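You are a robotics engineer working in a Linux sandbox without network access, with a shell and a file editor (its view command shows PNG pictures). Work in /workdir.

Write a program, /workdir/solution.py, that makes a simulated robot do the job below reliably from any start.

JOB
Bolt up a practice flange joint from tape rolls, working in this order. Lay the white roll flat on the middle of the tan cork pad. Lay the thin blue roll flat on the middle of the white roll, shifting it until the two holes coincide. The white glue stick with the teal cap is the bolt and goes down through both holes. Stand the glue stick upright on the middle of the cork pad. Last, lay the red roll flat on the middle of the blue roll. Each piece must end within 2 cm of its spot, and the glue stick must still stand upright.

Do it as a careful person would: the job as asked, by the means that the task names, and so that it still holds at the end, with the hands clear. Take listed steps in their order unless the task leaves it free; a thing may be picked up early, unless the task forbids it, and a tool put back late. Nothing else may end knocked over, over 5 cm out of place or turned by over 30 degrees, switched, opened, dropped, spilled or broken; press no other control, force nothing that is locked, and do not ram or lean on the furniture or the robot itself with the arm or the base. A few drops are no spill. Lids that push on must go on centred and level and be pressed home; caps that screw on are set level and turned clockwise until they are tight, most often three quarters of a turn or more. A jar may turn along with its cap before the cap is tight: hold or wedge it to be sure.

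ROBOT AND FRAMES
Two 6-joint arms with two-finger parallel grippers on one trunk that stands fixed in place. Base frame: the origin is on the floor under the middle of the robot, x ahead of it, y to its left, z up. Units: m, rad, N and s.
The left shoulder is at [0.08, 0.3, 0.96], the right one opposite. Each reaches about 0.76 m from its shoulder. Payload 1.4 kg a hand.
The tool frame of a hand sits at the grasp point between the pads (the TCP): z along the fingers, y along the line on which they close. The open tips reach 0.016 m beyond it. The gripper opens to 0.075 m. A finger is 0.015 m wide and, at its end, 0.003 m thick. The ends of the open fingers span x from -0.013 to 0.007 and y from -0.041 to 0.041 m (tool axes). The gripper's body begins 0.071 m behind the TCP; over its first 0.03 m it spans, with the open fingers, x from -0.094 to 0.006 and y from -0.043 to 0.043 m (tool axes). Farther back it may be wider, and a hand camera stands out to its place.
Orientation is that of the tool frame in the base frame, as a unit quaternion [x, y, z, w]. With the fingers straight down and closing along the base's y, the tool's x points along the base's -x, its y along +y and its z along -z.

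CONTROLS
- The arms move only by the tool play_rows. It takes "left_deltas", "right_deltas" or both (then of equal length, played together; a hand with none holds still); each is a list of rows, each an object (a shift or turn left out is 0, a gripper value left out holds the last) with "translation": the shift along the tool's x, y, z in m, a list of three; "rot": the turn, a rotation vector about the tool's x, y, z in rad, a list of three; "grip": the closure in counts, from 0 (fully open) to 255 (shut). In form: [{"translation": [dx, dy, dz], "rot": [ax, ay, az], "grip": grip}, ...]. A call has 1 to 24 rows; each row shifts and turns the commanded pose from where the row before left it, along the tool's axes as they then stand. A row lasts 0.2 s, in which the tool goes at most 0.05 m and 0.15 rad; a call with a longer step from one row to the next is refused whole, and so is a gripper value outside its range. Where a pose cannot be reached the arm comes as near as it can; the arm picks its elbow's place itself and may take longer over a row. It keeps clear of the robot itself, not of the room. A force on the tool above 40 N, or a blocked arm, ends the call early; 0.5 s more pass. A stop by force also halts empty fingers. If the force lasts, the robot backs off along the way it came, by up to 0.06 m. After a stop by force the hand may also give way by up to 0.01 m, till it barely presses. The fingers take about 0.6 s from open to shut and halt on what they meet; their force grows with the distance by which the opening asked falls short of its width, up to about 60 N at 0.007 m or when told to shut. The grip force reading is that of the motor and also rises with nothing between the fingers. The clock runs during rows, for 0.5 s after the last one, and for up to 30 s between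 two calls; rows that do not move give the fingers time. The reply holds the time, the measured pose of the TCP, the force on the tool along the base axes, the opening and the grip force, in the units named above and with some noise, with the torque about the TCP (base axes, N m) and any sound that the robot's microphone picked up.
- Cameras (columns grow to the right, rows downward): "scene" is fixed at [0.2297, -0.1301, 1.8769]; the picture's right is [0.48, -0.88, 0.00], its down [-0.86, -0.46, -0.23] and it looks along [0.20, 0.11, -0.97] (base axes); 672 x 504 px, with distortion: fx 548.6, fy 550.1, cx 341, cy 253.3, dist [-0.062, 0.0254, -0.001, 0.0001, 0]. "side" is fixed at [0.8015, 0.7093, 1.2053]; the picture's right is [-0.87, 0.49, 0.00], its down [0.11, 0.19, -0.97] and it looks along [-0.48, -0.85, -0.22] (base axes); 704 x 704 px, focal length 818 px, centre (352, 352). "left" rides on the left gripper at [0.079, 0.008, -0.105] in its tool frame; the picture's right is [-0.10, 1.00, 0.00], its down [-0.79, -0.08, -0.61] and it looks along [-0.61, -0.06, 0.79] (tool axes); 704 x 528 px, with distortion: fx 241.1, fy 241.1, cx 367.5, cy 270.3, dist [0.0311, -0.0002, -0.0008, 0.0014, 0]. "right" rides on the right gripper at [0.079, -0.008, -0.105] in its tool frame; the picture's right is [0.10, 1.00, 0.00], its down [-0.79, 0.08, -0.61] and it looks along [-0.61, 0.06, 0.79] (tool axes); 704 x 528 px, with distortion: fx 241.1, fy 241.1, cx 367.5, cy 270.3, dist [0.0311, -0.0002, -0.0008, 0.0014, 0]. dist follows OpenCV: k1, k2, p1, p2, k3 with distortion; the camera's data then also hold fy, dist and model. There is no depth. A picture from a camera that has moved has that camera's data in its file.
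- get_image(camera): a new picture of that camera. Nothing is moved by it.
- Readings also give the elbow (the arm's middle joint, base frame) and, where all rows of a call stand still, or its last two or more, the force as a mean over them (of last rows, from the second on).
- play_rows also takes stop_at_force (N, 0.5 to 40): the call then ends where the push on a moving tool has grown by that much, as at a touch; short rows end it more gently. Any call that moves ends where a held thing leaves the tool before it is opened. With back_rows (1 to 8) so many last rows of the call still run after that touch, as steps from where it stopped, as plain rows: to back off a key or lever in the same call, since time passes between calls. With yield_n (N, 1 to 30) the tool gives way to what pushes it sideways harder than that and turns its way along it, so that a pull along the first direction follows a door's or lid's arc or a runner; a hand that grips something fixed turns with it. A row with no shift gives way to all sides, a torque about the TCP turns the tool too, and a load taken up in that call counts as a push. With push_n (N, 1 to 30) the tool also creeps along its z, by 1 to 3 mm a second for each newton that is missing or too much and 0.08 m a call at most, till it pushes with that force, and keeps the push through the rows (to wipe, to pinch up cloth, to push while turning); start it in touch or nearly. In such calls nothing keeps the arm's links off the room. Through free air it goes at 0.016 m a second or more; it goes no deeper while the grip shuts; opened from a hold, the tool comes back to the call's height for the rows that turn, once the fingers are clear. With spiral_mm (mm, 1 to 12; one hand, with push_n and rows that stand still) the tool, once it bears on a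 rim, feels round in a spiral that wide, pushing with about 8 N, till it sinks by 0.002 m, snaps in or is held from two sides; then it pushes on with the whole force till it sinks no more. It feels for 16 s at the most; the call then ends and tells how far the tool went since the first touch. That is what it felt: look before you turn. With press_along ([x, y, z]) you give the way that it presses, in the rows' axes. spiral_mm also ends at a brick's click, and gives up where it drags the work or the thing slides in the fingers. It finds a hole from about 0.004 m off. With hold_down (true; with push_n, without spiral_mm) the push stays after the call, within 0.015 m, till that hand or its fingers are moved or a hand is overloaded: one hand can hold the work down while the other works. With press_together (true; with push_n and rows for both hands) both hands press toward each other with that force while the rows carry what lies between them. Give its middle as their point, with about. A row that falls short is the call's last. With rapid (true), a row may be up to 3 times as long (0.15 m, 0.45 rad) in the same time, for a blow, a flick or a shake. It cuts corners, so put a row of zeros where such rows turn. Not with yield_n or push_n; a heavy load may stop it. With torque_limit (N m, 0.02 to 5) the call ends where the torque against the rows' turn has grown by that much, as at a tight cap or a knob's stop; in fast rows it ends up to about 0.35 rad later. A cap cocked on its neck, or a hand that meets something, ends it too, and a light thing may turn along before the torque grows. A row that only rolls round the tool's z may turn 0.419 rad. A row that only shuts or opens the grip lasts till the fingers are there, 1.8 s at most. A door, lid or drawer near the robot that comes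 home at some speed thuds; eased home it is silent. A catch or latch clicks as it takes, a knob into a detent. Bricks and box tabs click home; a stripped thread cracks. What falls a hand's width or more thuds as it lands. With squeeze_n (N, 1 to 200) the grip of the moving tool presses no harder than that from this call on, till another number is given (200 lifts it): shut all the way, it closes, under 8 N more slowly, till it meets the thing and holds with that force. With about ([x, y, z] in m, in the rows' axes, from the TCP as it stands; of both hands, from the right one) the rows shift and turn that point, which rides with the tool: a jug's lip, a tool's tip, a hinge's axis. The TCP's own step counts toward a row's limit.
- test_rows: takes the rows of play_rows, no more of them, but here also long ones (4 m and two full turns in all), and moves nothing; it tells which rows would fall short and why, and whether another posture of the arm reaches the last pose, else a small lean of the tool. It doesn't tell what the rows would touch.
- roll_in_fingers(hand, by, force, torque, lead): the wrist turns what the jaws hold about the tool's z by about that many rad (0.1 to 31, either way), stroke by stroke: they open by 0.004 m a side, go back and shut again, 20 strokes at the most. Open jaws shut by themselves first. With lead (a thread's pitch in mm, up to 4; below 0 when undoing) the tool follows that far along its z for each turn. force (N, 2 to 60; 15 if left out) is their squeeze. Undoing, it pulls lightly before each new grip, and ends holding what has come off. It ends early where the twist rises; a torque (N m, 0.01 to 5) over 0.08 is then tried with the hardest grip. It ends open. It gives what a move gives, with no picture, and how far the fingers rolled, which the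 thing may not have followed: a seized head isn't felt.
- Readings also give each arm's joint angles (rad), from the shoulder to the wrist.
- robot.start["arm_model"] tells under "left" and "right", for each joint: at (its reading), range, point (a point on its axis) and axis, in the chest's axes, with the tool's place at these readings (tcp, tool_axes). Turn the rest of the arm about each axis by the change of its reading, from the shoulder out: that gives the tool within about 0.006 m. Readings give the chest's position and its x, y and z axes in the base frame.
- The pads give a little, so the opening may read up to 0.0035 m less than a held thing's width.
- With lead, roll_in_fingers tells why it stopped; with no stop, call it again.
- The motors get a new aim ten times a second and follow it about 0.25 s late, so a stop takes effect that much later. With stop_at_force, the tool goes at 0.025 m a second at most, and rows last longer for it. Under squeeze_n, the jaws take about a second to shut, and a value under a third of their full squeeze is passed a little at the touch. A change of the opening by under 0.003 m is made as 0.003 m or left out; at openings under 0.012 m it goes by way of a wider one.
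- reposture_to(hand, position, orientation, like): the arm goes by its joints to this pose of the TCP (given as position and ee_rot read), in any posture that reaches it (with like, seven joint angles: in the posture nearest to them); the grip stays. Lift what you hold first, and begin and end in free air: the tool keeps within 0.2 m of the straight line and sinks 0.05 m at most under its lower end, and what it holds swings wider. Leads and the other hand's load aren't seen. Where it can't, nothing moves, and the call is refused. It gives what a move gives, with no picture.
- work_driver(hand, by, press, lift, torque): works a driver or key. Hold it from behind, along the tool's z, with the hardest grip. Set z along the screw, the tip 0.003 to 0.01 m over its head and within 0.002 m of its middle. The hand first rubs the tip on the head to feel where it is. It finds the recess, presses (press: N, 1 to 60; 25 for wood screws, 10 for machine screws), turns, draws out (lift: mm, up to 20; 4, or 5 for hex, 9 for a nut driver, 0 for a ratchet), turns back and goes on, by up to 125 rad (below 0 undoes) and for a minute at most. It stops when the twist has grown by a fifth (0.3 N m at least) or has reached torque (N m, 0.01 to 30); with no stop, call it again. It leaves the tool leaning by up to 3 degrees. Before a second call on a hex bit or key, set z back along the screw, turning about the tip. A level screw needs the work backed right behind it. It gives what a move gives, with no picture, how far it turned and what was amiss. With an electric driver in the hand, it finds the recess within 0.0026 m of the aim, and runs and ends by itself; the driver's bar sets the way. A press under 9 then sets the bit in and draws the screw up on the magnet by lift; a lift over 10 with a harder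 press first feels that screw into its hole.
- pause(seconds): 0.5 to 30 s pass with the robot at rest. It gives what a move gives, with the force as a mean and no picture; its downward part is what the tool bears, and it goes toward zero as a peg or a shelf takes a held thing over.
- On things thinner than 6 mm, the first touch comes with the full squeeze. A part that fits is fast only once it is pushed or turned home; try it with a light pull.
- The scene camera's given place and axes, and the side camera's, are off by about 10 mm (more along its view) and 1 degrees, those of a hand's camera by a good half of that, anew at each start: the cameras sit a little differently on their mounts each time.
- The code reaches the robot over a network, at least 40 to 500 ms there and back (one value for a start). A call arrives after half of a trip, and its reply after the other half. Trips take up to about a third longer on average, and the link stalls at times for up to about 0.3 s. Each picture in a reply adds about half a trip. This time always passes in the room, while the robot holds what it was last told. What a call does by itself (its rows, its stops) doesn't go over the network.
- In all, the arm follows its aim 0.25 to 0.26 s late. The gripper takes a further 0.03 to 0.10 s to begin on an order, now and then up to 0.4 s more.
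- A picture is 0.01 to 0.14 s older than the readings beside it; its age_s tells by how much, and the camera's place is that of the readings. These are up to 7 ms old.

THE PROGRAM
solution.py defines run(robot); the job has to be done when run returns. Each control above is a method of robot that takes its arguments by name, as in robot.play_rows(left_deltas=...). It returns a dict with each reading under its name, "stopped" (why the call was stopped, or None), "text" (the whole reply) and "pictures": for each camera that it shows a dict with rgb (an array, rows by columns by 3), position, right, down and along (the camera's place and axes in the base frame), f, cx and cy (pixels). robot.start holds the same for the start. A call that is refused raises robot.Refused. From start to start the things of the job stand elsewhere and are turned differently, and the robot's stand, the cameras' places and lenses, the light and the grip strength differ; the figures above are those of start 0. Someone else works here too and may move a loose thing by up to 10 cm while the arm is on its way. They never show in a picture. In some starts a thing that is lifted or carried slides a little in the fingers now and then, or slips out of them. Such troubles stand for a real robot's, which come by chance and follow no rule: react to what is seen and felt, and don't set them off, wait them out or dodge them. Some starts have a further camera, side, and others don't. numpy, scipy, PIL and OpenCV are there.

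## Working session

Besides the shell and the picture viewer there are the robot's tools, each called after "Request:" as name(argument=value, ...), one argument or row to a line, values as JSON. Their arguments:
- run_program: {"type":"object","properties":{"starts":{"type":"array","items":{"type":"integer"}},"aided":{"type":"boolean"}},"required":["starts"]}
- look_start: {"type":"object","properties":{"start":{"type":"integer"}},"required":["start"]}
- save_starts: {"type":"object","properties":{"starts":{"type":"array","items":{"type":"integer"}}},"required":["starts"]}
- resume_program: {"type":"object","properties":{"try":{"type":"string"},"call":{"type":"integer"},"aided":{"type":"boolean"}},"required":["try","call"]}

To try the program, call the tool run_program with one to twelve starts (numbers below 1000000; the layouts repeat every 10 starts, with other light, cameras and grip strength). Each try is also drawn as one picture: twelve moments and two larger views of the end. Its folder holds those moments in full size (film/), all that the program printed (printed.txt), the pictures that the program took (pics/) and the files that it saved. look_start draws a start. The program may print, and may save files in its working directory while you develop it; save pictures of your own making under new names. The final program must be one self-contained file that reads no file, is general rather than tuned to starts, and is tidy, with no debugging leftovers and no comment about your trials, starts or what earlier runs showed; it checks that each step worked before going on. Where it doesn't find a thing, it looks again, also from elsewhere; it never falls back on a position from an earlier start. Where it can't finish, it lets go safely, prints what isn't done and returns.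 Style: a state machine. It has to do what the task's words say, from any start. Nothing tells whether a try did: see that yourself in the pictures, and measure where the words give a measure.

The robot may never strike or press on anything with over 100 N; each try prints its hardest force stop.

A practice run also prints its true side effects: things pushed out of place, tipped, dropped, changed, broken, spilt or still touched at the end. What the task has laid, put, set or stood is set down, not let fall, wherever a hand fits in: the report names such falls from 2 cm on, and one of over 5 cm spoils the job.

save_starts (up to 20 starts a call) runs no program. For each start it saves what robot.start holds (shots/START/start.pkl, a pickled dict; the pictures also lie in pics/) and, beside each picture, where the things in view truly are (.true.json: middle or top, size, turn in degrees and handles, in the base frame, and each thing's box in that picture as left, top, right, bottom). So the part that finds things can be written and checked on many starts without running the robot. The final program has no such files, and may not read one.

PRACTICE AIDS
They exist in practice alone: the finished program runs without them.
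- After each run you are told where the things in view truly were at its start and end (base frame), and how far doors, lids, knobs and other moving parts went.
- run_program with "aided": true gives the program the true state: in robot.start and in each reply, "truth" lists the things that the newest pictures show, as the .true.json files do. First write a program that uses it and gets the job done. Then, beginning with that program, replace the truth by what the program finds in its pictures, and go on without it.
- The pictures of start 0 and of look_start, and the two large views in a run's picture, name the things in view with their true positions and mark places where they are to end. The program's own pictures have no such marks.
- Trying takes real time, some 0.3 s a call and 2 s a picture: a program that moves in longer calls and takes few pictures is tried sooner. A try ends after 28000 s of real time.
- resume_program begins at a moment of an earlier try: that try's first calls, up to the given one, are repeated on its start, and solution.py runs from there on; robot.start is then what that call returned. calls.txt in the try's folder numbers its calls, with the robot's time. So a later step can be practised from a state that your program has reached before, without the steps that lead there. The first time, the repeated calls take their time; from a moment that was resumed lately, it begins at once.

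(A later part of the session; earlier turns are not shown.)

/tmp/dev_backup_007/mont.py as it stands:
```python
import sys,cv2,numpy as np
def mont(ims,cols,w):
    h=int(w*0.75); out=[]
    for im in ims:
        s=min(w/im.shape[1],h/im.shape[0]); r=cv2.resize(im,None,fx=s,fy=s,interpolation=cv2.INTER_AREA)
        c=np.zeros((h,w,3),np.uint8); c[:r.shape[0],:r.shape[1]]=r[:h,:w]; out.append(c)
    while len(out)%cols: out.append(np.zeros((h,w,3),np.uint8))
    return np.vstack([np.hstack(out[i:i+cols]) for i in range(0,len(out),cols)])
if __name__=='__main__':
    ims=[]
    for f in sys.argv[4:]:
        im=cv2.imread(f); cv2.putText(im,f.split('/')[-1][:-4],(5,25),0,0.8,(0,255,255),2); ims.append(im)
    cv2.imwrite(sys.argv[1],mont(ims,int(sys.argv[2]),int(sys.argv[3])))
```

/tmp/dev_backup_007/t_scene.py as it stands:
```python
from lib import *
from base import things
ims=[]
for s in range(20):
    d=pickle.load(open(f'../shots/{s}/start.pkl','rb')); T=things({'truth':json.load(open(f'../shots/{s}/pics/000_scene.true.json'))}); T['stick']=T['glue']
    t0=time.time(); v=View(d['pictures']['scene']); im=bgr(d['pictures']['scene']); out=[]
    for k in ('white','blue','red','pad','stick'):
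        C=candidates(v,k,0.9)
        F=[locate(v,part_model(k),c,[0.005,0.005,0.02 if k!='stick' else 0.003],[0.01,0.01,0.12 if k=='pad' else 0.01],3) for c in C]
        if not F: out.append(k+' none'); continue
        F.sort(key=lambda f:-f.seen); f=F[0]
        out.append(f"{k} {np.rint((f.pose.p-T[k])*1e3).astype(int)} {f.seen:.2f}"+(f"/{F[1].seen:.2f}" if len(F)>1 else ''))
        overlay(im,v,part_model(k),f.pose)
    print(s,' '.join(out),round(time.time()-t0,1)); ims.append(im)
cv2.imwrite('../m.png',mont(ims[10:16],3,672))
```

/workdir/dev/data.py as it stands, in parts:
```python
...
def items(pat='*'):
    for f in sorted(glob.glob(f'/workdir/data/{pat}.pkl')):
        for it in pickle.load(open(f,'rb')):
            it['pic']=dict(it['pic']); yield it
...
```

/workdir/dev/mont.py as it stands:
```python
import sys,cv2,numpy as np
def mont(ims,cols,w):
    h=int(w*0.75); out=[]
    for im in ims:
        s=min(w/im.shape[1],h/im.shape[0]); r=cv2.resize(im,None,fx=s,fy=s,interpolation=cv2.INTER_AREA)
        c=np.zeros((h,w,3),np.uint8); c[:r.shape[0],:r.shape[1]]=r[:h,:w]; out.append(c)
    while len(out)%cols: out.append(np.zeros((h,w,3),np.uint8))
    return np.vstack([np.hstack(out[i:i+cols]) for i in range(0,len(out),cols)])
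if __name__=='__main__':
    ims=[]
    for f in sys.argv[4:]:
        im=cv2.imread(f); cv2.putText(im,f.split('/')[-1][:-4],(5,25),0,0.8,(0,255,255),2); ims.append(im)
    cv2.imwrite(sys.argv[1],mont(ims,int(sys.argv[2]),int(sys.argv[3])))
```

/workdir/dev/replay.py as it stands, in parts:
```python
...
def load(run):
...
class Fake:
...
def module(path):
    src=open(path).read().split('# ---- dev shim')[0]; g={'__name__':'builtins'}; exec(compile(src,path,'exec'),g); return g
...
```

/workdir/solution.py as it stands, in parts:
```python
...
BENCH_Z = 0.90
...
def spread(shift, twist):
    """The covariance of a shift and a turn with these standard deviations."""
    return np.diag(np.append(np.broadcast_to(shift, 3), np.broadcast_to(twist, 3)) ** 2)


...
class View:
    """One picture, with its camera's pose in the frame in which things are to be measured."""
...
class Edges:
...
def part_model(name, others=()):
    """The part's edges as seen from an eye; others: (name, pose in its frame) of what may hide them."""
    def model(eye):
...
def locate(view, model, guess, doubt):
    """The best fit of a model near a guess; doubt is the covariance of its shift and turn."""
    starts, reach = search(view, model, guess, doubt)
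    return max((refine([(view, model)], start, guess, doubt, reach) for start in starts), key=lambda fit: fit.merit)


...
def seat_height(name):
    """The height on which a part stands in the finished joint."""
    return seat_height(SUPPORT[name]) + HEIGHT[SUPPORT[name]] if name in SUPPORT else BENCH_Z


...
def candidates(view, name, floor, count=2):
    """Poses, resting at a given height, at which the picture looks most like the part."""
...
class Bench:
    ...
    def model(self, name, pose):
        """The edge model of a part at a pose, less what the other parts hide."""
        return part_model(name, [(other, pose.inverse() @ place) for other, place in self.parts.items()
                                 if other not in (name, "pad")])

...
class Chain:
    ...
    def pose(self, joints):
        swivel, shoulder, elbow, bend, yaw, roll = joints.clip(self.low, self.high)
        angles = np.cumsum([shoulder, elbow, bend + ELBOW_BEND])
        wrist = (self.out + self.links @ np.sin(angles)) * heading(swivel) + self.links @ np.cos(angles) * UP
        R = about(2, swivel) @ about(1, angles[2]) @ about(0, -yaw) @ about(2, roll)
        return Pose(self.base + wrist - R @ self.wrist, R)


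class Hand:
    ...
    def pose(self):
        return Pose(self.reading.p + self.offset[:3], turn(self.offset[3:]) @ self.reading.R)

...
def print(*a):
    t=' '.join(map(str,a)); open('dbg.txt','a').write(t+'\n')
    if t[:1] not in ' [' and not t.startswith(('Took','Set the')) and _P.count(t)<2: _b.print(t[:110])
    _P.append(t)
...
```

```bash
cd /workdir/runs && cat 009_start3/dbg.txt | cut -c1-260 | head -170
```

```text
[0] get_ready
      move 1 calls err [ 0  0 -1] [0.1 0.2 0. ] w 0.0749 droop [ 0 -5  3 -2 -2  0]
      move 1 calls err [ 0  0 -1] [-0.2 -0.3 -0.2] w 0.0749 droop [-5 -1 -3  3  5 -7]
      move 1 calls err [0 0 0] [-0.   0.1 -0. ] w 0.0749 droop [-1 -1  2 -3  0 -1]
      move 1 calls err [ 1 -1  0] [-0.3 -0.3 -0.1] w 0.0749 droop [-1  3 -3  5  1 -3]
[4] survey
    ov1 map {'red': [847, -288, 924], 'stick': [572, 35, 948], 'blue': [686, 82, 912], 'white': [578, -271, 924], 'pad': [675, -94, 904]} miss {}
[5] align
    ov2 blue 0.61/79 s2 | stick 0.82/76 s2 | white 0.73/109 s1 do [ 13  21 -13] [-1.7  2.3  1.1]
    offsets [([13, 21, -13], [-1.7, 2.3, 1.1]), ([0, 0, 0], [0.0, 0.0, 0.0])] cpu 1
[12] align
    ov3 white 0.92/154 s6 | pad 0.94/96 s1 | stick 0.90/76 s1 do [29 12  8] [-1.1 -3.3  3.8]
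    offsets [([13, 21, -13], [-1.7, 2.3, 1.1]), ([29, 12, 8], [-1.1, -3.3, 3.8])] cpu 1
[19] survey
    ov4 map {'red': [847, -288, 924], 'stick': [572, 35, 948], 'blue': [685, 82, 912], 'white': [578, -271, 924], 'pad': [675, -94, 904]} miss {}
[20] pick white right cost 0.41 tilt 53 off -2 roll 0 slack 160 goal [675 -94 932]
    ov5 T white 0.95/121 s0 [1 0 0] | pad 0.95/96 s0 | blue 0.94/63 s0 do [-3  2  1] [-1.5  0.4 -1. ]
      move 2 calls err [-1  0 -1] [-0.2  0.5 -0. ] w 0.0441 droop [ -3  -7   3 -11  -1  -2]
    ov6 T white 0.89/123 s0 [ 0 -1  0] | pad 0.96/96 s1 | blue 0.91/59 s0 do [0 1 0] [-0.   0.1  0.2]
      move 2 calls err [-1 -1  0] [-0.3  0.   0. ] w 0.0441 droop [-3  3 -6 -1  6  1]
    ov7 T white 0.95/70 s0 [0 0 0] | pad 0.92/96 s0 | blue 0.94/58 s0 do [0 0 0] [-0.1 -0.1  0. ]
      move 2 calls err [1 1 1] [ 0.2 -0.1  0.2] w 0.0228 droop [  0  -5 -10 -21  -8  -5]
    ov held white 0.91/62 s0 [ 1  1 -1] [0.1 0.1 0. ] w 0.0228
Took the white roll with the right hand.
    offsets [([26, 16, 9], [-2.7, -2.9, 3.0])] cpu 2
[33] survey
    ov8 map {'red': [847, -288, 924], 'stick': [572, 35, 948], 'blue': [685, 82, 912], 'pad': [675, -94, 904]} miss {}
[34] place white right cost 0.11 tilt 53 off 13 roll -0 slack 53 goal [675 -94 932]
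    ov held white 0.83/62 s0 [0 0 0] [-0. -0.  0.] w 0.0228
    ov9 stick 0.87/86 s2 | blue 0.91/126 s2 | T pad 0.93/54 s0 [0 1 0] do [ 2  0 -1] [ 0.2 -1.6 -0.7]
      move 1 calls err [0 0 0] [0.1 0.  0.2] w 0.0228 droop [ -1  -6  -6 -28  -1  -2]
    ov held white 0.79/62 s0 [0 0 0] [ 0.1 -0.   0. ] w 0.0228
    ov10 stick 0.88/86 s0 | blue 0.93/129 s2 | T pad 0.98/48 s0 [ 0 -1  0] do [-1  1  0] [ 0.2 -0.1  0.2]
      move 1 calls err [ 1 -1  0] [-0.2 -0.  -0. ] w 0.0228 droop [  1 -12   5 -34   0   2]
    ov held white 0.81/62 s0 [0 0 0] [0. 0. 0.] w 0.0228
    ov11 stick 0.85/86 s1 | blue 0.91/128 s0 | T pad 0.98/49 s0 [0 0 0] do [ 0  0 -1] [ 0. -0.  0.]
      move 4 calls err [ 1  0 -1] [ 0.3 -0.3 -0.1] w 0.0224 droop [  1 -10 -13 -17   1  -3]
    ov held white 0.91/62 s0 [1 1 0] [ 1.5 -2.  -0. ] w 0.0224
    ov12 stick 0.85/86 s0 | blue 0.86/87 s0 | T pad 0.82/41 s0 [0 1 0] do [ 0 -1  0] [ 0.  0. -0.]
      move 2 calls err [-1  0  0] [0.  0.1 0. ] w 0.0224 droop [ -1  -2 -14 -18   1  -5]
      touch 1 calls at [4 2 0] hold [ 14 -43  14] lean 1.3
      move 1 calls err [4 2 7] [ 0.4 -1.5  0.4] w 0.0422 droop [-2  1 -5 -3 -2 -1]
Set the white roll down.
    offsets [([28, 16, 7], [-2.3, -4.6, 2.5])] cpu 4
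[50] survey
    ov13 map {'red': [847, -288, 924], 'stick': [572, 35, 948], 'blue': [685, 82, 912], 'pad': [675, -94, 904], 'white': [683, -92, 932]} miss {'white': 7.7}
[52] drag blue left cost 12.32 tilt 50 off -0 roll -23 slack 41 goal [611 111 912]
    ov14 T blue 0.56/147 s1 [-1  0  0] | stick 0.74/19 s5 | white 0.80/58 s1 do [19  5 -1] [ 0.7  2.1 -1.6]
      move 3 calls err [0 1 0] [ 0.1 -0.1 -0. ] w 0.0 droop [ 0 -2 -3  8  0 -1]
    ov15 T blue 0.64/124 s0 [ 0  1 -1] | stick 0.60/59 s3 | white 0.79/56 s1 do [ 0 -2 -1] [ 0.2  0.  -0. ]
      move 3 calls err [0 1 2] [ 0.2  0.1 -0.1] w 0.0 droop [ 0  4 -5  1  2 -2]
    ov16 T blue 0.80/89 s0 [0 0 0] | stick 0.43/31 s0 ** | white 0.74/41 s1 do [ 0 -1  0] [ 0.1  0.  -0.2]
      move 1 calls err [ 1 -1 -2] [ 0.2  0.2 -0.1] w 0.0 droop [ 1 -6  4 -2  3 -4]
Drew the blue roll nearer.
    offsets [([33, 24, -14], [-0.8, 4.5, -0.8])] cpu 2
[66] survey
    ov17 map {'red': [847, -288, 924], 'stick': [571, 35, 948], 'blue': [608, 108, 912], 'pad': [675, -94, 904], 'white': [683, -92, 932]} miss {'white': 7.8}
[68] pick blue right cost 4.07 tilt 53 off 4 roll -0 slack 25 goal [683 -92 968]
    ov18 T blue 0.81/127 s0 [ 0 -1  0] | stick 0.93/38 s1 | red 0.00/0 s0 ** do [ 0  4 -1] [1.2 0.1 0.3]
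      move 1 calls err [1 0 0] [ 0.2 -0.1  0. ] w 0.0422 droop [-1  5 -1  4  1 -1]
    ov19 T blue 0.73/125 s0 [ 0 -1  0] | stick 0.71/68 s1 | red 0.00/0 s0 ** do [0 0 0] [ 0.   0.  -0.1]
      move 1 calls err [-1 -1 -1] [-0.3  0.2  0.1] w 0.0422 droop [-2  4  2 -5  1  2]
    ov20 T blue 0.95/67 s0 [-1  1  0] | stick 0.57/33 s2 | red 0.00/0 s0 ** do [ 1 -1  0] [0.1 0.1 0.3]
      move 1 calls err [1 1 1] [ 0.4 -0.2 -0.1] w 0.0422 droop [-1  4  0  4 -1 -1]
      move 4 calls err [1 0 6] [ 0.3 -0.6 -0.3] w 0.0186 droop [ -4  -2 -13  -9   4  -7]
    ov held blue 0.99/58 s1 [7 5 0] [ 0.2 -0.9  0. ] w 0.0186
Took the blue roll with the right hand.
    offsets [([29, 18, 6], [-1.0, -4.4, 3.0])] cpu 2
[83] survey
    ov21 map {'red': [847, -288, 924], 'stick': [571, 33, 948], 'pad': [675, -94, 904], 'white': [683, -92, 932]} miss {'white': 7.8}
[84] place blue right cost 0.91 tilt 53 off 14 roll 1 slack 31 goal [683 -92 968]
    ov held blue 0.79/99 s3 [ 3  2 -1] [  8.4 -11.7  -0. ] w 0.0182
    ov22 stick 0.91/86 s0 | T white 0.81/73 s0 [0 0 0] | pad 0.89/26 s1 do [-1 -2  1] [-0.9 -0.3 -0.1]
      move 3 calls err [-35 -13 -20] [-0.2 -0.1 -0.2] w 0.0182 droop [ -3  47 -42  43  12   0]
    ov held blue 0.75/98 s0 [0 0 1] [-0.7  0.1 -0. ] w 0.0182
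    ov23 stick 0.85/86 s0 | pad 0.80/44 s0 | T white 0.93/28 s0 [0 0 0] do [ 0  0 -1] [ 0. -0.  0.]
      move 4 calls err [-34 -11 -21] [-0.   0.2  0.3] w 0.0182 droop [ -2  60 -47  70  20  17]
    ov held blue 0.79/99 s0 [0 0 0] [-0.2 -0.7  0. ] w 0.0182
    ov24 stick 0.86/86 s1 | pad 0.81/44 s0 | T white 0.96/28 s0 [0 1 0] do [ 0 -1 -1] [-0.  -0.  -0.1]
      move 4 calls err [-34 -11 -23] [-0.1  0.2 -0. ] w 0.0182 droop [-2 59 -6 70 32 23]
      move 4 calls err [-27  -9 -10] [ 0.6 -1.2  0.3] w 0.0182 droop [  0  70 -19  70  25  10]
    ov held blue 0.82/98 s0 [0 0 1] [-0.8 -1.1 -0. ] w 0.0182
    ov25 stick 0.84/86 s1 | pad 0.82/49 s1 | T white 1.00/31 s0 [-1  0  0] do [1 0 1] [ 0.1 -0.  -0.2]
      move 4 calls err [-26  -8 -10] [ 0.9 -1.1  0.2] w 0.0182 droop [ 1 70  5 70 25 22]
      touch 2 calls at [-24  -6  -3] hold [  4 -47  14] lean 2.4
      move 2 calls err [-12  -4 -16] [-0.5  2.5 -0.5] w 0.0384 droop [  0  17 -21  30  -1   4]
Set the blue roll down.
    offsets [([29, 16, 7], [-1.8, -4.8, 2.7])] cpu 5
[114] survey
    ov26 map {'red': [847, -288, 924], 'stick': [572, 35, 948], 'pad': [675, -94, 904], 'white': [658, -85, 932], 'blue': [606, -121, 912]} miss {'white': 19.1}
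[117] pick white right cost 0.96 tilt 56 off -3 roll 0 slack 61 goal [675 -94 932]
    ov27 T white 0.14/101 s3 ** [ 0 -6  2] | stick 0.89/86 s0 | blue 0.04/27 s0 ** do [ 0 -1  1] [-0.4  0.7  0.1]
Trouble: the white roll is not where it was.
[120] recover
      move 1 calls err [ 0  2 -7] [-0.6  1.   0.4] w 0.0445 droop [-1 -6  9 -8  2  5]
[122] survey
    ov28 map {'red': [847, -288, 924], 'stick': [572, 35, 948], 'pad': [675, -94, 904], 'blue': [626, -91, 912], 'white': [685, -74, 932]} miss {'white': 22.6}
[124] pick blue right cost 6.38 tilt 44 off 47 roll -0 slack 46 goal [ 640 -260  912]
    ov29 T blue 0.12/114 s1 ** [-3  1  0] | white 0.63/80 s1 | pad 0.69/46 s0 do [ 1 -1 -2] [ 1.5 -1.2  0. ]
Trouble: the blue roll is not where it was.
[127] recover
      move 1 calls err [ 0 -1 -3] [-0.1  0.4  0.2] w 0.0445 droop [  1   1 -11   2   4  -2]
[129] survey
    ov30 map {'red': [847, -287, 924], 'stick': [572, 35, 948], 'pad': [675, -94, 904], 'white': [685, -74, 932], 'blue': [626, -91, 912]} miss {'white': 22.6}
[131] pick blue right cost 7.71 tilt 44 off 42 roll -0 slack 46 goal [ 640 -260  912]
    ov31 T blue 0.06/117 s0 ** [-1  1  0] | white 0.54/90 s0 ** | pad 0.72/45 s0 do [-1  0  0] [ 0.1 -0.3 -0. ]
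      move 1 calls err [1 0 1] [-0.2 -0.   0. ] w 0.0445 droop [-1  3 -1 -4  7  0]
    ov32 T blue 0.12/116 s1 ** [-4  0  1] | white 0.51/81 s1 ** | pad 0.62/45 s2 do [-1  2  0] [ 0.  -0.   0.2]
      move 1 calls err [-1  2  0] [0.4 0.  0.1] w 0.0445 droop [-2  7 -9  5  1 -5]
    ov33 T blue 0.05/81 s0 ** [0 0 0] | white 0.55/30 s1 ** | pad 0.84/18 s0 do [0 0 0] [ 0.1  0.  -0. ]
      move 2 calls err [ 2  0 -3] [ 0.3 -0.1 -0.2] w 0.0171 droop [ -3  -9 -14   0   6  -8]
    ov34 held blue 0.20/84 s9 ** [20  9 18] [ -0.7 -15.7   0.4] w 0.0171
Took the blue roll with the right hand.
    offsets [([29, 16, 6], [-0.6, -5.6, 2.9])] cpu 3
[142] survey
    ov35 map {'red': [847, -288, 924], 'stick': [572, 35, 948], 'pad': [675, -94, 904], 'white': [731, -26, 924]} miss {}
[143] place blue right cost 3.39 tilt 47 off 1 roll -3 slack 64 goal [ 640 -260  912]
    ov36 held blue 0.91/112 s23 [17 -7 25] [ -1.  -25.8   0. ] w 0.0163
    ov37 pad 0.93/76 s2 | white 0.28/93 s0 ** | red 0.00/0 s0 ** do [-2  0 -1] [-1.3  1.4  0.2]
      move 4 calls err [-25  -3 -18] [-0.2  0.9  0.1] w 0.016 droop [ 0  4 10 21  1  3]
    ov held blue 0.84/110 s0 [-1  0  1] [ 0.1  0.  -0. ] w 0.016
    ov38 white 0.25/80 s0 ** | pad 0.94/48 s1 | red 0.80/17 s1 do [ 0  0 -2] [0.7 0.3 0.2]
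Trouble: the right hand is held up.
[153] recover
      move 1 calls err [-10   0 -15] [-0.3  1.5 -0. ] w 0.016 droop [ -2 -10   4 -12   8  -1]
[155] survey
    ov39 map {'red': [847, -288, 924], 'stick': [572, 35, 948], 'pad': [678, -92, 904], 'white': [731, -27, 924]} miss {}
Trouble: no way to bring the white roll to its place.
[156] recover
[156] survey
    ov40 map {'red': [847, -288, 924], 'stick': [572, 35, 948], 'pad': [678, -92, 904], 'white': [731, -27, 924]} miss {}
Trouble: no way to bring the white roll to its place.
[157] recover
[157] survey
    ov41 map {'red': [847, -287, 924], 'stick': [572, 35, 948], 'pad': [678, -92, 904], 'white': [731, -27, 924]} miss {}
Trouble: no way to bring the white roll to its place.
[158] recover
[158] survey
    ov42 map {'red': [847, -288, 924], 'stick': [572, 35, 948], 'pad': [678, -92, 904], 'white': [731, -27, 924]} miss {}
Trouble: no way to bring the white roll to its place.
[159] recover
[159] survey
    ov43 map {'red': [847, -288, 924], 'stick': [572, 35, 948], 'pad': [678, -92, 904], 'white': [731, -27, 924]} miss {}
Trouble: no way to bring the white roll to its place.
[160] recover
[160] survey
    ov44 map {'red': [847, -288, 924], 'stick': [572, 35, 948], 'pad': [678, -92, 904], 'white': [731, -27, 924]} miss {}
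Trouble: no way to bring the white roll to its place.
[161] recover
[161] survey
    ov45 map {'red': [847, -288, 924], 'stick': [572, 35, 948], 'pad': [678, -92, 904], 'white': [731, -27, 924]} miss {}
Trouble: no way to bring the white roll to its place.
[162] recover
[162] survey
    ov46 map {'red': [847, -288, 924], 'stick': [572, 35, 948], 'pad': [678, -92, 904], 'white': [731, -27, 924]} miss {}
Trouble: no way to bring the white roll to its place.
[163] recover
[163] survey
    ov47 map {'red': [847, -288, 924], 'stick': [572, 35, 948], 'pad': [678, -92, 904], 'white': [731, -27, 924]} miss {}
Trouble: no way to bring the white roll to its place.
[164] recover
[164] survey
    ov48 map {'red': [847, -287, 924], 'stick': [572, 35, 948], 'pad': [678, -92, 904], 'white': [731, -27, 924]} miss {}
Trouble: no way to bring the white roll to its place.
[165] recover
[165] survey
    ov49 map {'red': [847, -288, 924], 'stick': [572, 35, 948], 'pad': [678, -92, 904], 'white': [731, -27, 924]} miss {}
Trouble: no way to bring the white roll to its place.
[166] recover
[166] survey
```

```bash
cd /workdir && python dev/mont.py m.png 2 672 runs/009_start2/ov015_scene.jpg runs/009_start2/ov018_scene.jpg runs/009_start3/ov021_scene.jpg runs/009_start3/ov026_scene.jpg; ls runs/009_start2/pics | head -50 | tr '\n' ' '
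```

```text
000_left.json 000_left.png 000_right.json 000_right.png 000_scene.json 000_scene.png 000_side.json 000_side.png 006_scene.json 006_scene.png 010_left.json 010_left.png 012_left.json 012_left.png 013_left.json 013_left.png 018_right.json 018_right.png 021_right.json 021_right.png 022_right.json 022_right.png 024_scene.json 024_scene.png 028_right.json 028_right.png 030_right.json 030_right.png 032_right.json 032_right.png 037_right.json 037_right.png 038_scene.json 038_scene.png 041_right.json 041_right.png 043_right.json 043_right.png 052_scene.json 052_scene.png 056_left.json 056_left.png 058_left.json 058_left.png 064_left.json 064_left.png 071_left.json 071_left.png 072_scene.json 072_scene.png 
```

View /workdir/m.png

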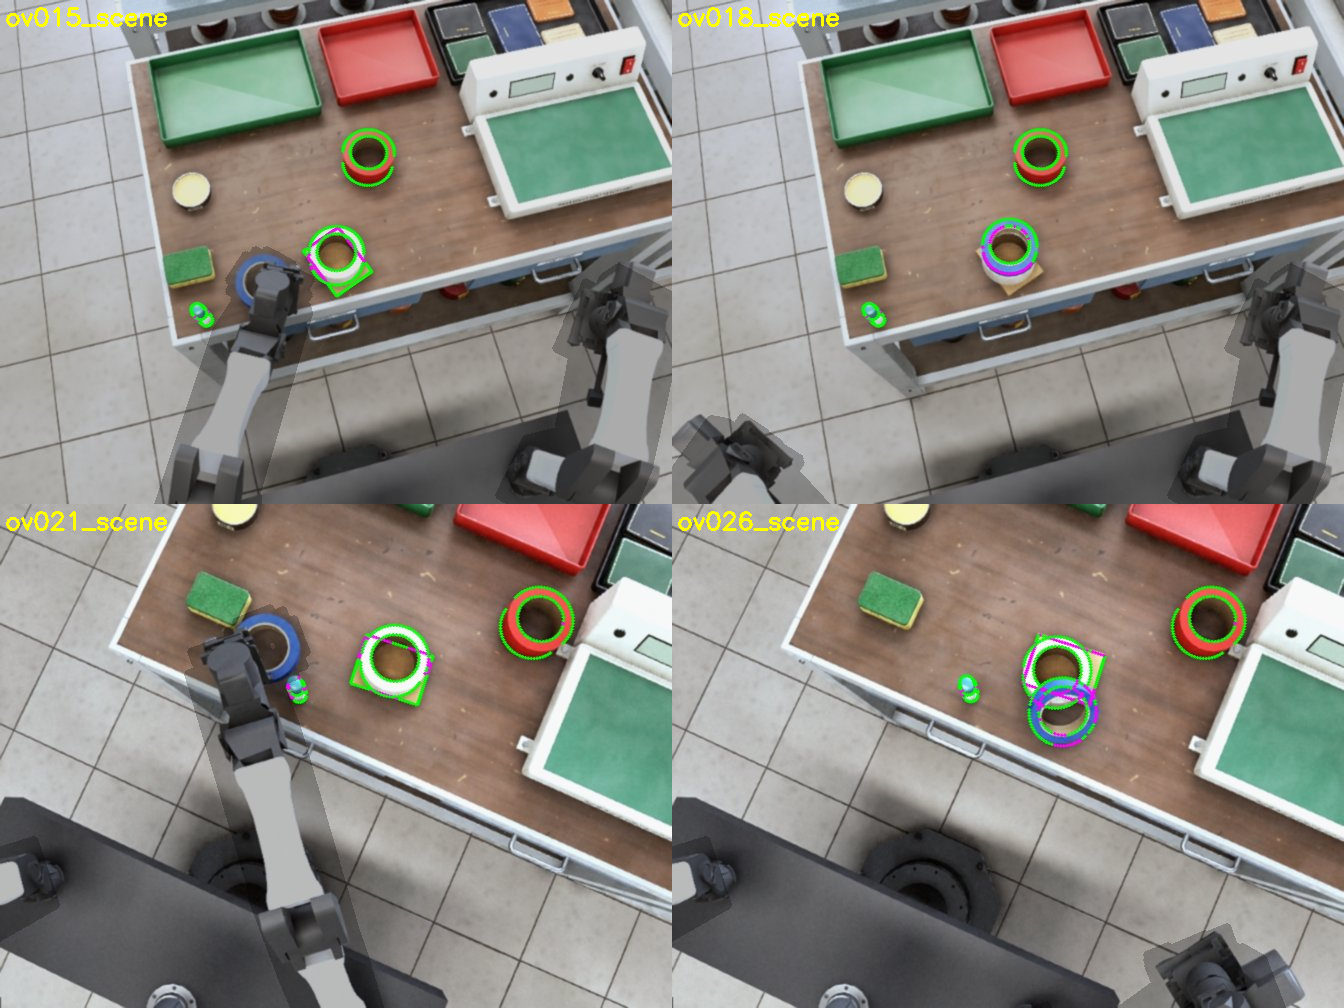

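```bash
cd /workdir/runs && for s in 1 4 5; do echo == $s; grep -v '^      move' 009_start$s/dbg.txt | grep -E '^\[|!!|Trouble|touch|\*\*|held.*s[1-9]|miss \{.w' | grep -v -E 'survey|0.00/0 s0 \*\*' | cut -c1-240; done
```

```text
== 1
[0] get_ready
[5] align
[12] align
[20] pick white right cost 0.21 tilt 50 off 2 roll 0 slack 143 goal [594   6 932]
[32] place white right cost 0.15 tilt 49 off 14 roll -1 slack 53 goal [594   6 932]
      touch 1 calls at [2 0 1] hold [ 14 -42  10] lean 0.6
    ov11 map {'red': [766, -227, 924], 'stick': [518, 150, 948], 'blue': [639, 168, 912], 'pad': [594, 6, 904], 'white': [596, 5, 932]} miss {'white': 1.9}
[43] pick blue left cost 2.24 tilt 53 off 26 roll -0 slack 41 goal [596   5 968]
    ov13 T blue 0.83/116 s0 [0 0 0] | white 0.96/37 s0 | stick 0.08/13 s0 ** do [ 0  0 -1] [-0.   0.1  0. ]
    ov14 T blue 0.98/68 s0 [0 1 0] | white 0.76/34 s1 | pad 0.50/13 s0 ** do [ 0 -1  0] [ 0.1 -0.1 -0. ]
    ov15 map {'red': [766, -228, 924], 'stick': [518, 150, 948], 'pad': [594, 6, 904], 'white': [596, 5, 932]} miss {'white': 1.9}
[60] place blue left cost 0.24 tilt 53 off -2 roll 0 slack 50 goal [596   5 968]
      touch 1 calls at [ 2 -2  1] hold [ 7 46 11] lean 0.8
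    ov18 map {'red': [766, -227, 924], 'stick': [519, 150, 948], 'pad': [594, 6, 904], 'white': [596, 5, 932], 'blue': [599, 5, 968]} miss {'white': 1.9, 'blue': 3.7}
[74] pick stick left cost 1.84 tilt 60 off 2 roll -0 slack 181 goal [594   6 956]
    ov22 map {'red': [766, -228, 924], 'pad': [594, 6, 904], 'white': [596, 5, 932], 'blue': [599, 5, 968]} miss {'white': 1.9, 'blue': 3.7}
[85] place stick left cost 1.38 tilt 61 off 3 roll 0 slack 67 goal [594   6 956]
    ov23 T blue 0.98/53 s0 [-1  0  0] | red 0.89/126 s0 | white 0.55/16 s0 ** do [ 4  2 -1] [0.2 0.1 0.1]
    ov24 T blue 0.96/53 s0 [0 0 0] | red 0.89/128 s0 | white 0.50/15 s0 ** do [0 0 0] [-0.1  0.1 -0.1]
      touch 1 calls at [1 0 0] hold [36 -1 20] lean 0.7
    ov26 map {'red': [766, -227, 924], 'pad': [594, 6, 904], 'white': [596, 5, 932], 'blue': [599, 5, 968], 'stick': [598, 7, 956]} miss {'white': 1.9, 'blue': 3.7, 'stick': 4.3}
[102] drag red right cost 9.62 tilt 62 off -12 roll 26 slack 21 goal [ 706 -222  924]
    ov30 map {'red': [714, -229, 924], 'pad': [594, 6, 904], 'white': [596, 5, 932], 'blue': [599, 5, 968], 'stick': [598, 6, 956]} miss {'white': 1.9, 'blue': 3.7, 'stick': 4.3}
[117] pick red right cost 1.18 tilt 56 off 10 roll 0 slack 48 goal [ 599    5 1005]
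    ov34 map {'pad': [594, 6, 904], 'white': [596, 5, 932], 'blue': [599, 5, 968], 'stick': [598, 7, 956]} miss {'white': 1.9, 'blue': 3.7, 'stick': 4.4}
[130] place red right cost 0.82 tilt 56 off 11 roll 0 slack 51 goal [ 599    5 1005]
    ov35 T blue 0.87/117 s0 [0 0 0] | stick 0.68/32 s0 | white 0.50/34 s0 ** do [-4 -2 -2] [-0.6 -1.  -0.3]
    ov36 T blue 0.88/121 s0 [0 0 0] | stick 0.74/34 s1 | white 0.49/31 s0 ** do [-1  1  0] [-0.  -0.2 -0.1]
    ov37 T blue 0.94/72 s0 [0 0 0] | white 0.84/49 s1 | pad 0.30/6 s0 ** do [ 0  0 -1] [ 0.1 -0.2 -0. ]
      touch 1 calls at [3 2 2] hold [ 14 -43   9] lean 1.1
    ov38 map {'pad': [594, 6, 904], 'white': [596, 5, 932], 'blue': [599, 5, 968], 'stick': [598, 7, 956], 'red': [602, 8, 1005]} miss {'white': 1.9, 'blue': 3.7, 'stick': 4.4, 'red': 4.2}
== 4
[0] get_ready
[5] align
[12] align
[20] pick white right cost 0.26 tilt 53 off -2 roll -0 slack 129 goal [621 -12 932]
[33] place white right cost 0.12 tilt 53 off 11 roll -2 slack 53 goal [621 -12 932]
      touch 1 calls at [2 2 1] hold [ 16 -41  10] lean 1.0
    ov11 map {'red': [777, -264, 924], 'stick': [581, 218, 948], 'blue': [683, 143, 912], 'pad': [621, -12, 904], 'white': [624, -11, 932]} miss {'white': 3.5}
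[46] pick blue left cost 1.99 tilt 53 off -3 roll -0 slack 49 goal [624 -11 968]
    ov15 map {'red': [777, -265, 924], 'stick': [580, 219, 948], 'pad': [621, -12, 904], 'white': [624, -11, 932]} miss {'white': 3.5}
[61] place blue left cost 0.37 tilt 53 off -13 roll -0 slack 45 goal [624 -11 968]
      touch 1 calls at [ 3 -1  1] hold [ 6 46  8] lean 1.1
    ov18 map {'red': [777, -265, 924], 'stick': [581, 218, 948], 'pad': [621, -12, 904], 'white': [624, -11, 932], 'blue': [628, -14, 968]} miss {'white': 3.5, 'blue': 4.2}
[74] pick stick left cost 2.01 tilt 65 off 2 roll -0 slack 171 goal [621 -12 956]
    ov22 map {'red': [777, -264, 924], 'pad': [621, -12, 904], 'white': [624, -11, 932], 'blue': [628, -14, 968]} miss {'white': 3.5, 'blue': 4.2}
[87] place stick left cost 1.44 tilt 65 off -2 roll -0 slack 76 goal [621 -12 956]
    ov23 T blue 0.98/47 s0 [0 0 0] | red 0.93/120 s0 | white 0.35/8 s0 ** do [ 0 -1 -2] [-0.1 -0.4  0.2]
    ov24 held stick 0.30/7 s0 ** [0 0 0] [0.1 0.  0. ] w 0.0234
    ov25 T blue 0.98/63 s0 [0 0 0] | white 0.88/39 s0 | pad 0.39/12 s0 ** do [ 0 -1  0] [ 0.1 -0.1  0. ]
      touch 1 calls at [ 1 -1  1] hold [35  0 16] lean 0.9
    ov26 map {'red': [777, -264, 924], 'pad': [621, -12, 904], 'white': [624, -11, 932], 'blue': [627, -14, 968], 'stick': [624, -14, 956]} miss {'white': 3.5, 'blue': 4.1, 'stick': 3.6}
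[99] drag red right cost 9.03 tilt 54 off -12 roll 54 slack 37 goal [ 737 -259  924]
    ov30 map {'red': [742, -263, 924], 'pad': [621, -12, 904], 'white': [624, -11, 932], 'blue': [628, -14, 968], 'stick': [624, -15, 956]} miss {'white': 3.5, 'blue': 4.2, 'stick': 3.6}
[115] pick red right cost 1.82 tilt 59 off -11 roll 0 slack 38 goal [ 628  -14 1005]
    ov34 map {'pad': [621, -12, 904], 'white': [624, -11, 932], 'blue': [628, -14, 968], 'stick': [624, -14, 956]} miss {'white': 3.5, 'blue': 4.1, 'stick': 3.6}
[129] place red right cost 0.79 tilt 59 off -10 roll 0 slack 45 goal [ 628  -14 1005]
    ov36 T blue 0.96/116 s0 [0 0 0] | stick 0.72/33 s0 | white 0.47/13 s0 ** do [0 0 0] [-0.1 -0.1 -0.1]
      touch 1 calls at [1 0 2] hold [15 43 10] lean 1.5
    ov38 map {'pad': [621, -12, 904], 'white': [624, -11, 932], 'blue': [628, -14, 968], 'stick': [624, -14, 956], 'red': [629, -13, 1005]} miss {'white': 3.5, 'blue': 4.1, 'stick': 3.6, 'red': 1.5}
== 5
[0] get_ready
[5] align
[12] align
[20] pick white right cost 0.06 tilt 44 off 2 roll 0 slack 117 goal [514  36 932]
    ov held white 0.92/81 s1 [ 7 -2 -1] [ 0.4 -1.4 -0. ] w 0.0189
[40] place white right cost 0.03 tilt 43 off -12 roll -0 slack 63 goal [514  36 932]
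      touch 2 calls at [3 1 0] hold [13 44 18] lean 1.2
    ov12 map {'red': [750, -135, 924], 'stick': [548, 325, 948], 'blue': [581, 211, 912], 'pad': [514, 36, 904], 'white': [518, 38, 932]} miss {'white': 3.8}
[56] pick blue left cost 0.85 tilt 38 off -0 roll -0 slack 67 goal [518  38 968]
    ov16 map {'red': [750, -135, 924], 'stick': [548, 325, 948], 'pad': [514, 36, 904], 'white': [518, 38, 932]} miss {'white': 3.8}
[67] place blue left cost 0.26 tilt 38 off -13 roll -1 slack 52 goal [518  38 968]
      touch 2 calls at [ 2 -2 -1] hold [ 4 46 13] lean 1.4
    ov19 map {'red': [750, -135, 924], 'stick': [548, 325, 948], 'pad': [514, 36, 904], 'white': [518, 38, 932], 'blue': [519, 35, 968]} miss {'white': 3.8, 'blue': 3.2}
[82] pick stick left cost 1.25 tilt 55 off 2 roll 0 slack 121 goal [514  36 956]
    ov23 map {'red': [750, -135, 924], 'pad': [514, 36, 904], 'white': [518, 38, 932], 'blue': [519, 35, 968]} miss {'white': 3.8, 'blue': 3.2}
[94] place stick left cost 0.74 tilt 56 off -5 roll -1 slack 111 goal [514  36 956]
    ov24 T blue 1.00/59 s0 [0 1 0] | white 0.05/18 s0 ** | red 0.70/44 s1 do [-1 -7  1] [-1.4 -1.2  0.1]
    ov25 T blue 0.96/72 s0 [0 0 0] | white 0.18/19 s0 ** | red 0.45/43 s0 ** do [0 0 0] [-0. -0.  0.]
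      touch 2 calls at [ 4 -2 -1] hold [35  0 26] lean 1.7
    ov27 map {'red': [750, -135, 924], 'pad': [514, 36, 904], 'white': [518, 38, 932], 'blue': [519, 35, 968], 'stick': [522, 32, 956]} miss {'white': 3.8, 'blue': 3.3, 'stick': 8.8}
[113] drag red right cost 8.22 tilt 56 off -24 roll 56 slack 28 goal [ 651 -117  924]
    ov31 map {'red': [657, -124, 924], 'pad': [514, 36, 904], 'white': [518, 38, 932], 'blue': [519, 35, 968], 'stick': [522, 32, 956]} miss {'white': 3.8, 'blue': 3.3, 'stick': 8.9}
[126] pick red right cost 0.59 tilt 53 off 5 roll -0 slack 49 goal [ 519   35 1005]
    ov35 map {'pad': [514, 36, 904], 'white': [518, 38, 932], 'blue': [519, 35, 968], 'stick': [522, 32, 956]} miss {'white': 3.8, 'blue': 3.3, 'stick': 8.7}
[140] place red right cost 0.47 tilt 53 off 4 roll -0 slack 63 goal [ 519   35 1005]
    ov36 T blue 0.91/78 s0 [-1  0  0] | white 0.56/24 s0 | stick 0.52/22 s0 ** do [ 4 -2 -1] [-0.8 -0.7  0.1]
    ov37 T blue 0.95/65 s0 [0 0 0] | stick 0.49/32 s0 ** | white 0.52/24 s0 ** do [0 0 1] [-0.2 -0.1  0. ]
    ov38 T blue 0.80/59 s0 [ 1 -1  0] | white 0.67/35 s0 | pad 0.40/10 s0 ** do [-1  1  0] [ 0.  -0.2  0. ]
      touch 2 calls at [2 1 0] hold [ 12 -43  15] lean 0.9
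    ov39 map {'pad': [514, 36, 904], 'white': [518, 38, 932], 'blue': [519, 35, 968], 'stick': [522, 32, 956], 'red': [522, 35, 1005]} miss {'white': 3.8, 'blue': 3.3, 'stick': 8.7, 'red': 2.8}
```

```bash
cd /workdir/dev && cat lib.py replay.py t_scene.py data.py base.py; cat ../runs/009_start2/calls.txt | sed -n 60,80p | cut -c1-200
```

```text
import glob,pickle,json,sys,time
for _f in sorted(glob.glob('/workdir/dev/p[0-9]_*.py')): exec(compile(open(_f).read(),_f,'exec'))
np.set_printoptions(precision=4,suppress=True,linewidth=170)
from mont import mont
def overlay(im,view,model,pose,col=(0,255,0)):
    pts,px,n,c,cr=laid_out(view,model,pose)
    off,w=find_edges(view,px,n,c,cr,2.5)
    for p,o,ww,s in zip(px,off,w,view.shows(px)):
        if s: cv2.circle(im,tuple(np.rint(p*16).astype(int).tolist()),18,col if (ww>.5 and abs(o)<1.5) else (255,0,255),-1,cv2.LINE_AA,4)
    return im
def bgr(pic): return np.ascontiguousarray(pic['rgb'][...,::-1])
def tcp_pose(l,n): return Pose(np.array(l[n+'_position']),Rotation.from_quat(l[n+'_ee_rot']).as_matrix())
"""python replay.py SOLUTION RUN... : replays logged replies through that solution; dumps hand views + sight calls."""
import sys,pickle,glob,os,cv2,numpy as np,copy
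def load(run):
    d=pickle.load(open(run+'/log.pkl','rb'))
    files=sorted(f for f in glob.glob(run+'/pics/*.png') if not os.path.basename(f).startswith('000'))
    for c,p in d['start']['pictures'].items(): p['rgb']=cv2.imread(f'{run}/pics/000_{c}.png')[...,::-1]
    i=0
    for n,k,r in d['log']:
        for c,p in r.get('pictures',{}).items():
            assert files[i].endswith(c+'.png'); p['file']=os.path.abspath(files[i]); i+=1
    return d
class End(BaseException): pass
class Fake:
    class Refused(Exception): pass
    def __init__(s,d): s.start=d['start']; s.log=d['log']; s.i=0
    def __getattr__(s,n):
        def f(**k):
            if s.i>=len(s.log) or s.log[s.i][0]!=n: print('diverged at',s.i,n); raise End
            r=s.log[s.i][2]; s.i+=1
            if r.get('pictures'): r=dict(r,pictures={c:dict(p,rgb=cv2.imread(p['file'])[...,::-1]) for c,p in r['pictures'].items()})
            return r
        return f
def module(path):
    src=open(path).read().split('# ---- dev shim')[0]; g={'__name__':'builtins'}; exec(compile(src,path,'exec'),g); return g
if __name__=='__main__':
  for run in sys.argv[2:]:
    g=module(sys.argv[1]); g['print']=lambda *a:None; d=load(run); rob=Fake(d); job=g['Job'](rob); out=[]
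    P=lambda p:None if p is None else (p.p.copy(),p.R.copy())
    _view=g['Hand'].view
    def view(h):
        v=_view(h); pic=rob.log[rob.i-1][2]['pictures'][h.side]
        out.append(dict(run=run,call=rob.i,pic=pic,side=h.side,pose=P(h.pose),reading=P(h.reading),mount=P(h.mount),width=h.width,held=h.held,hold=P(h.hold),doubt=h.doubt.copy(),offset=h.offset.copy(),parts={k:P(p) for k,p in job.bench.parts.items()},sights=[]))
        return v
    g['Hand'].view=view
    _s=g['Job'].sight
    def sight(v,name,guess,*a,**k):
        f=_s(v,name,guess,*a,**k); out[-1]['sights'].append(dict(name=name,guess=P(guess),cam=P(v.camera),fit=f and P(f.pose),share=f and f.share)); return f
    g['Job'].sight=staticmethod(sight)
    job.troubles=g['MOST_TROUBLES']-5
    try: job.run()
    except End: pass
    pickle.dump(out,open('/workdir/data/'+os.path.basename(run)+'.pkl','wb')); print(run,len(out),rob.i,len(rob.log),flush=True)
from lib import *
from base import things
import lib
for s in sys.argv[1:]:
    d=pickle.load(open(f'../shots/{s}/start.pkl','rb')); T=things({'truth':json.load(open(f'../shots/{s}/pics/000_scene.true.json'))}); T['stick']=T.pop('glue')
    t0=time.time(); p=d['pictures']['scene']; v=View(p,overhead_pose(p)); b=Bench(); out=[]; sh={}
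    _c=lib.convincing
    def conv(name,f): sh.setdefault(name,[]).append(round(f.share,2)); return _c(name,f)
    lib.convincing=conv
    for k in ('red','stick','blue','white','pad'):
        f=b.find(v,k)
        if f: b.parts[k]=f
    lib.convincing=_c
    E={k:f.p-T[k] for k,f in b.parts.items()}; m=np.median(list(E.values()),axis=0)
    print(s,' '.join(f"{k} {int(np.linalg.norm(E[k]-m)*1e3) if k in E else 'MISSING'} {[float(x) for x in sh.get(k,[])]}" for k in T),round(time.time()-t0,1),flush=True)
from lib import *
import os
def PP(t): return None if t is None else Pose(*t)
def items(pat='*'):
    for f in sorted(glob.glob(f'/workdir/data/{pat}.pkl')):
        for it in pickle.load(open(f,'rb')):
            it['pic']=dict(it['pic']); yield it
def picture(it): return dict(it['pic'],rgb=cv2.imread(it['pic']['file'])[...,::-1])
import numpy as np, pickle, cv2
from scipy.spatial.transform import Rotation as Rot
np.set_printoptions(precision=4,suppress=True,linewidth=160)
def tool(psi,th,roll=0):
    z=np.array([np.sin(th)*np.cos(psi),np.sin(th)*np.sin(psi),-np.cos(th)])
    y=np.array([-np.sin(psi),np.cos(psi),0])
    return np.c_[np.cross(y,z),y,z]@Rot.from_rotvec([0,0,roll]).as_matrix()
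LOG=[]
class H:
    def __init__(s,robot,n):
        s.r=robot;s.n=n;s.last=robot.start;s.p,s.R=s.pose();s.grip=0
    def pose(s):
        return np.array(s.last[s.n+'_position']),Rot.from_quat(s.last[s.n+'_ee_rot']).as_matrix()
    def go(s,p=None,R=None,grip=None,v=0.03,w=0.12,hold=0,tag='',**kw):
        p=s.p if p is None else np.array(p,float);R=s.R if R is None else R
        if grip is not None:s.grip=grip
        rv=Rot.from_matrix(s.R.T@R).as_rotvec()
        n=int(max(1,np.ceil(np.linalg.norm(p-s.p)/v),np.ceil(np.linalg.norm(rv)/w)))
        rows=[];Rk=s.R
        for i in range(n):
            rows.append(dict(translation=(Rk.T@(p-s.p)/n).tolist(),rot=(rv/n).tolist(),grip=int(s.grip)))
            Rk=Rk@Rot.from_rotvec(rv/n).as_matrix()
        rows+=[dict(grip=int(s.grip))]*hold
        for i in range(0,len(rows),24):
            s.last=s.r.play_rows(**{s.n+'_deltas':rows[i:i+24]},**kw)
        s.p,s.R=p,R
        s.show(tag)
    def show(s,tag=''):
        pm,Rm=s.pose();l=s.last
        print(f"{tag:8s} t={l['clock']:.1f} cmd",s.p,'err mm',((pm-s.p)*1e3).round(1),'deg',np.degrees(Rot.from_matrix(Rm@s.R.T).as_rotvec()).round(1),'F',l[s.n+'_wrist_force'],'w',l[s.n+'_width'],l[s.n+'_gripper_force'],l['stopped'] or '')
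    def pic(s,cam=None,tag=''):
        cam=cam or s.n
        r=s.r.get_image(camera=cam)
        LOG.append(dict(tag=tag,cam=cam,reply=r,last={k:v for k,v in s.last.items() if k!='pictures'}))
        return r
def things(reply):
    t=reply['truth']; t=t['things'] if isinstance(t,dict) else t
    rolls=sorted([o for o in t if o['name']=='parcel tape roll'],key=lambda o:o['centre'][0])
    d={'white':rolls[0],'red':rolls[-1]}
    for o in t:
        for k,n in (('blue','masking tape'),('pad','cork pad'),('glue','glue stick')):
            if o['name']==n:d[k]=o
    return {k:np.array(v['centre']) for k,v in d.items()}
def save():
    pickle.dump(LOG,open('log.pkl','wb'))
60 88.0 s get_image
61 94.8 s play_rows
62 94.9 s get_image
63 96.7 s play_rows
64 96.8 s get_image
65 98.3 s play_rows
66 99.3 s play_rows
67 100.2 s play_rows
68 102.5 s play_rows
69 104.7 s play_rows
70 110.0 s play_rows
71 110.1 s get_image
72 112.4 s get_image
73 117.4 s play_rows
74 117.5 s get_image
75 121.5 s play_rows
76 124.7 s play_rows
77 124.8 s get_image
78 128.4 s play_rows
79 128.8 s get_image
80 130.9 s get_image
```

```bash
cd /workdir/dev && cat > rp.py <<'EOF'
"""Replays a run's logged replies through a solution file up to a call; gives the live Job for inspection."""
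from replay import *
def upto(run,call,sol=None):
    sol=sol or run+'/solution.py'
    g=module(sol); g['print']=lambda *a:None; d=load(run); d['log']=d['log'][:call]; rob=Fake(d); job=g['Job'](rob)
    try: job.run()
    except End: pass
    return g,job,rob
def pic_at(run,call):
    d=load(run); r=d['log'][call-1][2]; (c,p),=r['pictures'].items(); return dict(p,rgb=cv2.imread(p['file'])[...,::-1])
EOF
ls ../runs/009_start2 | grep -v ov; cp ../solution.py sol009.py
cat > /tmp/a.py <<'EOF'
import sys; sys.path.insert(0,'/workdir/dev')
from rp import *
run='/workdir/runs/009_start2'
g,job,rob=upto(run,70,'/workdir/dev/sol009.py'); globals().update({k:v for k,v in g.items() if k not in('print','run','__name__')})
pic=pic_at(run,71); v=View(pic,job.overhead); b=job.bench
print({k:p.p for k,p in b.parts.items()})
for floor in (BENCH_Z,seat_height('blue')):
  for gs in candidates(v,'blue',floor):
    f=locate(v,b.model('blue',gs),gs,spread([.004,.004,.001],[.004,.004,.1])); print(floor,gs.p,f.pose.p,f.share,f.shown,f.hits)
    f=locate(v,part_model('blue'),gs,spread([.004,.004,.001],[.004,.004,.1])); print('  nomask',f.pose.p,f.share,f.shown)
EOF
OMP_NUM_THREADS=1 python /tmp/a.py
```

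```text
calls.txt
dbg.txt
film
film.png
log.pkl
pics
printed.txt
solution.py
diverged at 70 get_image
{'red': array([ 0.75676234, -0.15666305,  0.924     ]), 'stick': array([0.49943795, 0.25567612, 0.9485    ]), 'pad': array([ 0.55056409, -0.03316145,  0.904     ]), 'white': array([ 0.55476806, -0.0324831 ,  0.932     ]), 'blue': array([ 0.55839158, -0.03552047,  0.9685    ])}
0.9 [ 0.5775 -0.04    0.9125] [ 0.58020699 -0.04170912  0.91257642] 0.9896301818476562 53 52.45039963792578
  nomask [ 0.57781036 -0.03788452  0.9125135 ] 0.7819122473528479 112
0.9 [ 0.995  -0.5825  0.9125] [ 0.99622342 -0.58121638  0.91251225] 0.2454023209178182 112 27.485059942795637
  nomask [ 0.99622342 -0.58121638  0.91251225] 0.2454023209178182 112
0.9560000000000001 [ 0.5575 -0.035   0.9685] [ 0.55860361 -0.03612023  0.96852744] 0.8069030665623301 112 90.37314345498098
  nomask [ 0.55860361 -0.03612023  0.96852744] 0.8069030665623301 112
0.9560000000000001 [ 0.9575 -0.5525  0.9685] [ 0.96025538 -0.55145229  0.96858749] 0.28265782507558335 112 31.657676408465335
  nomask [ 0.96025538 -0.55145229  0.96858749] 0.28265782507558335 112
```

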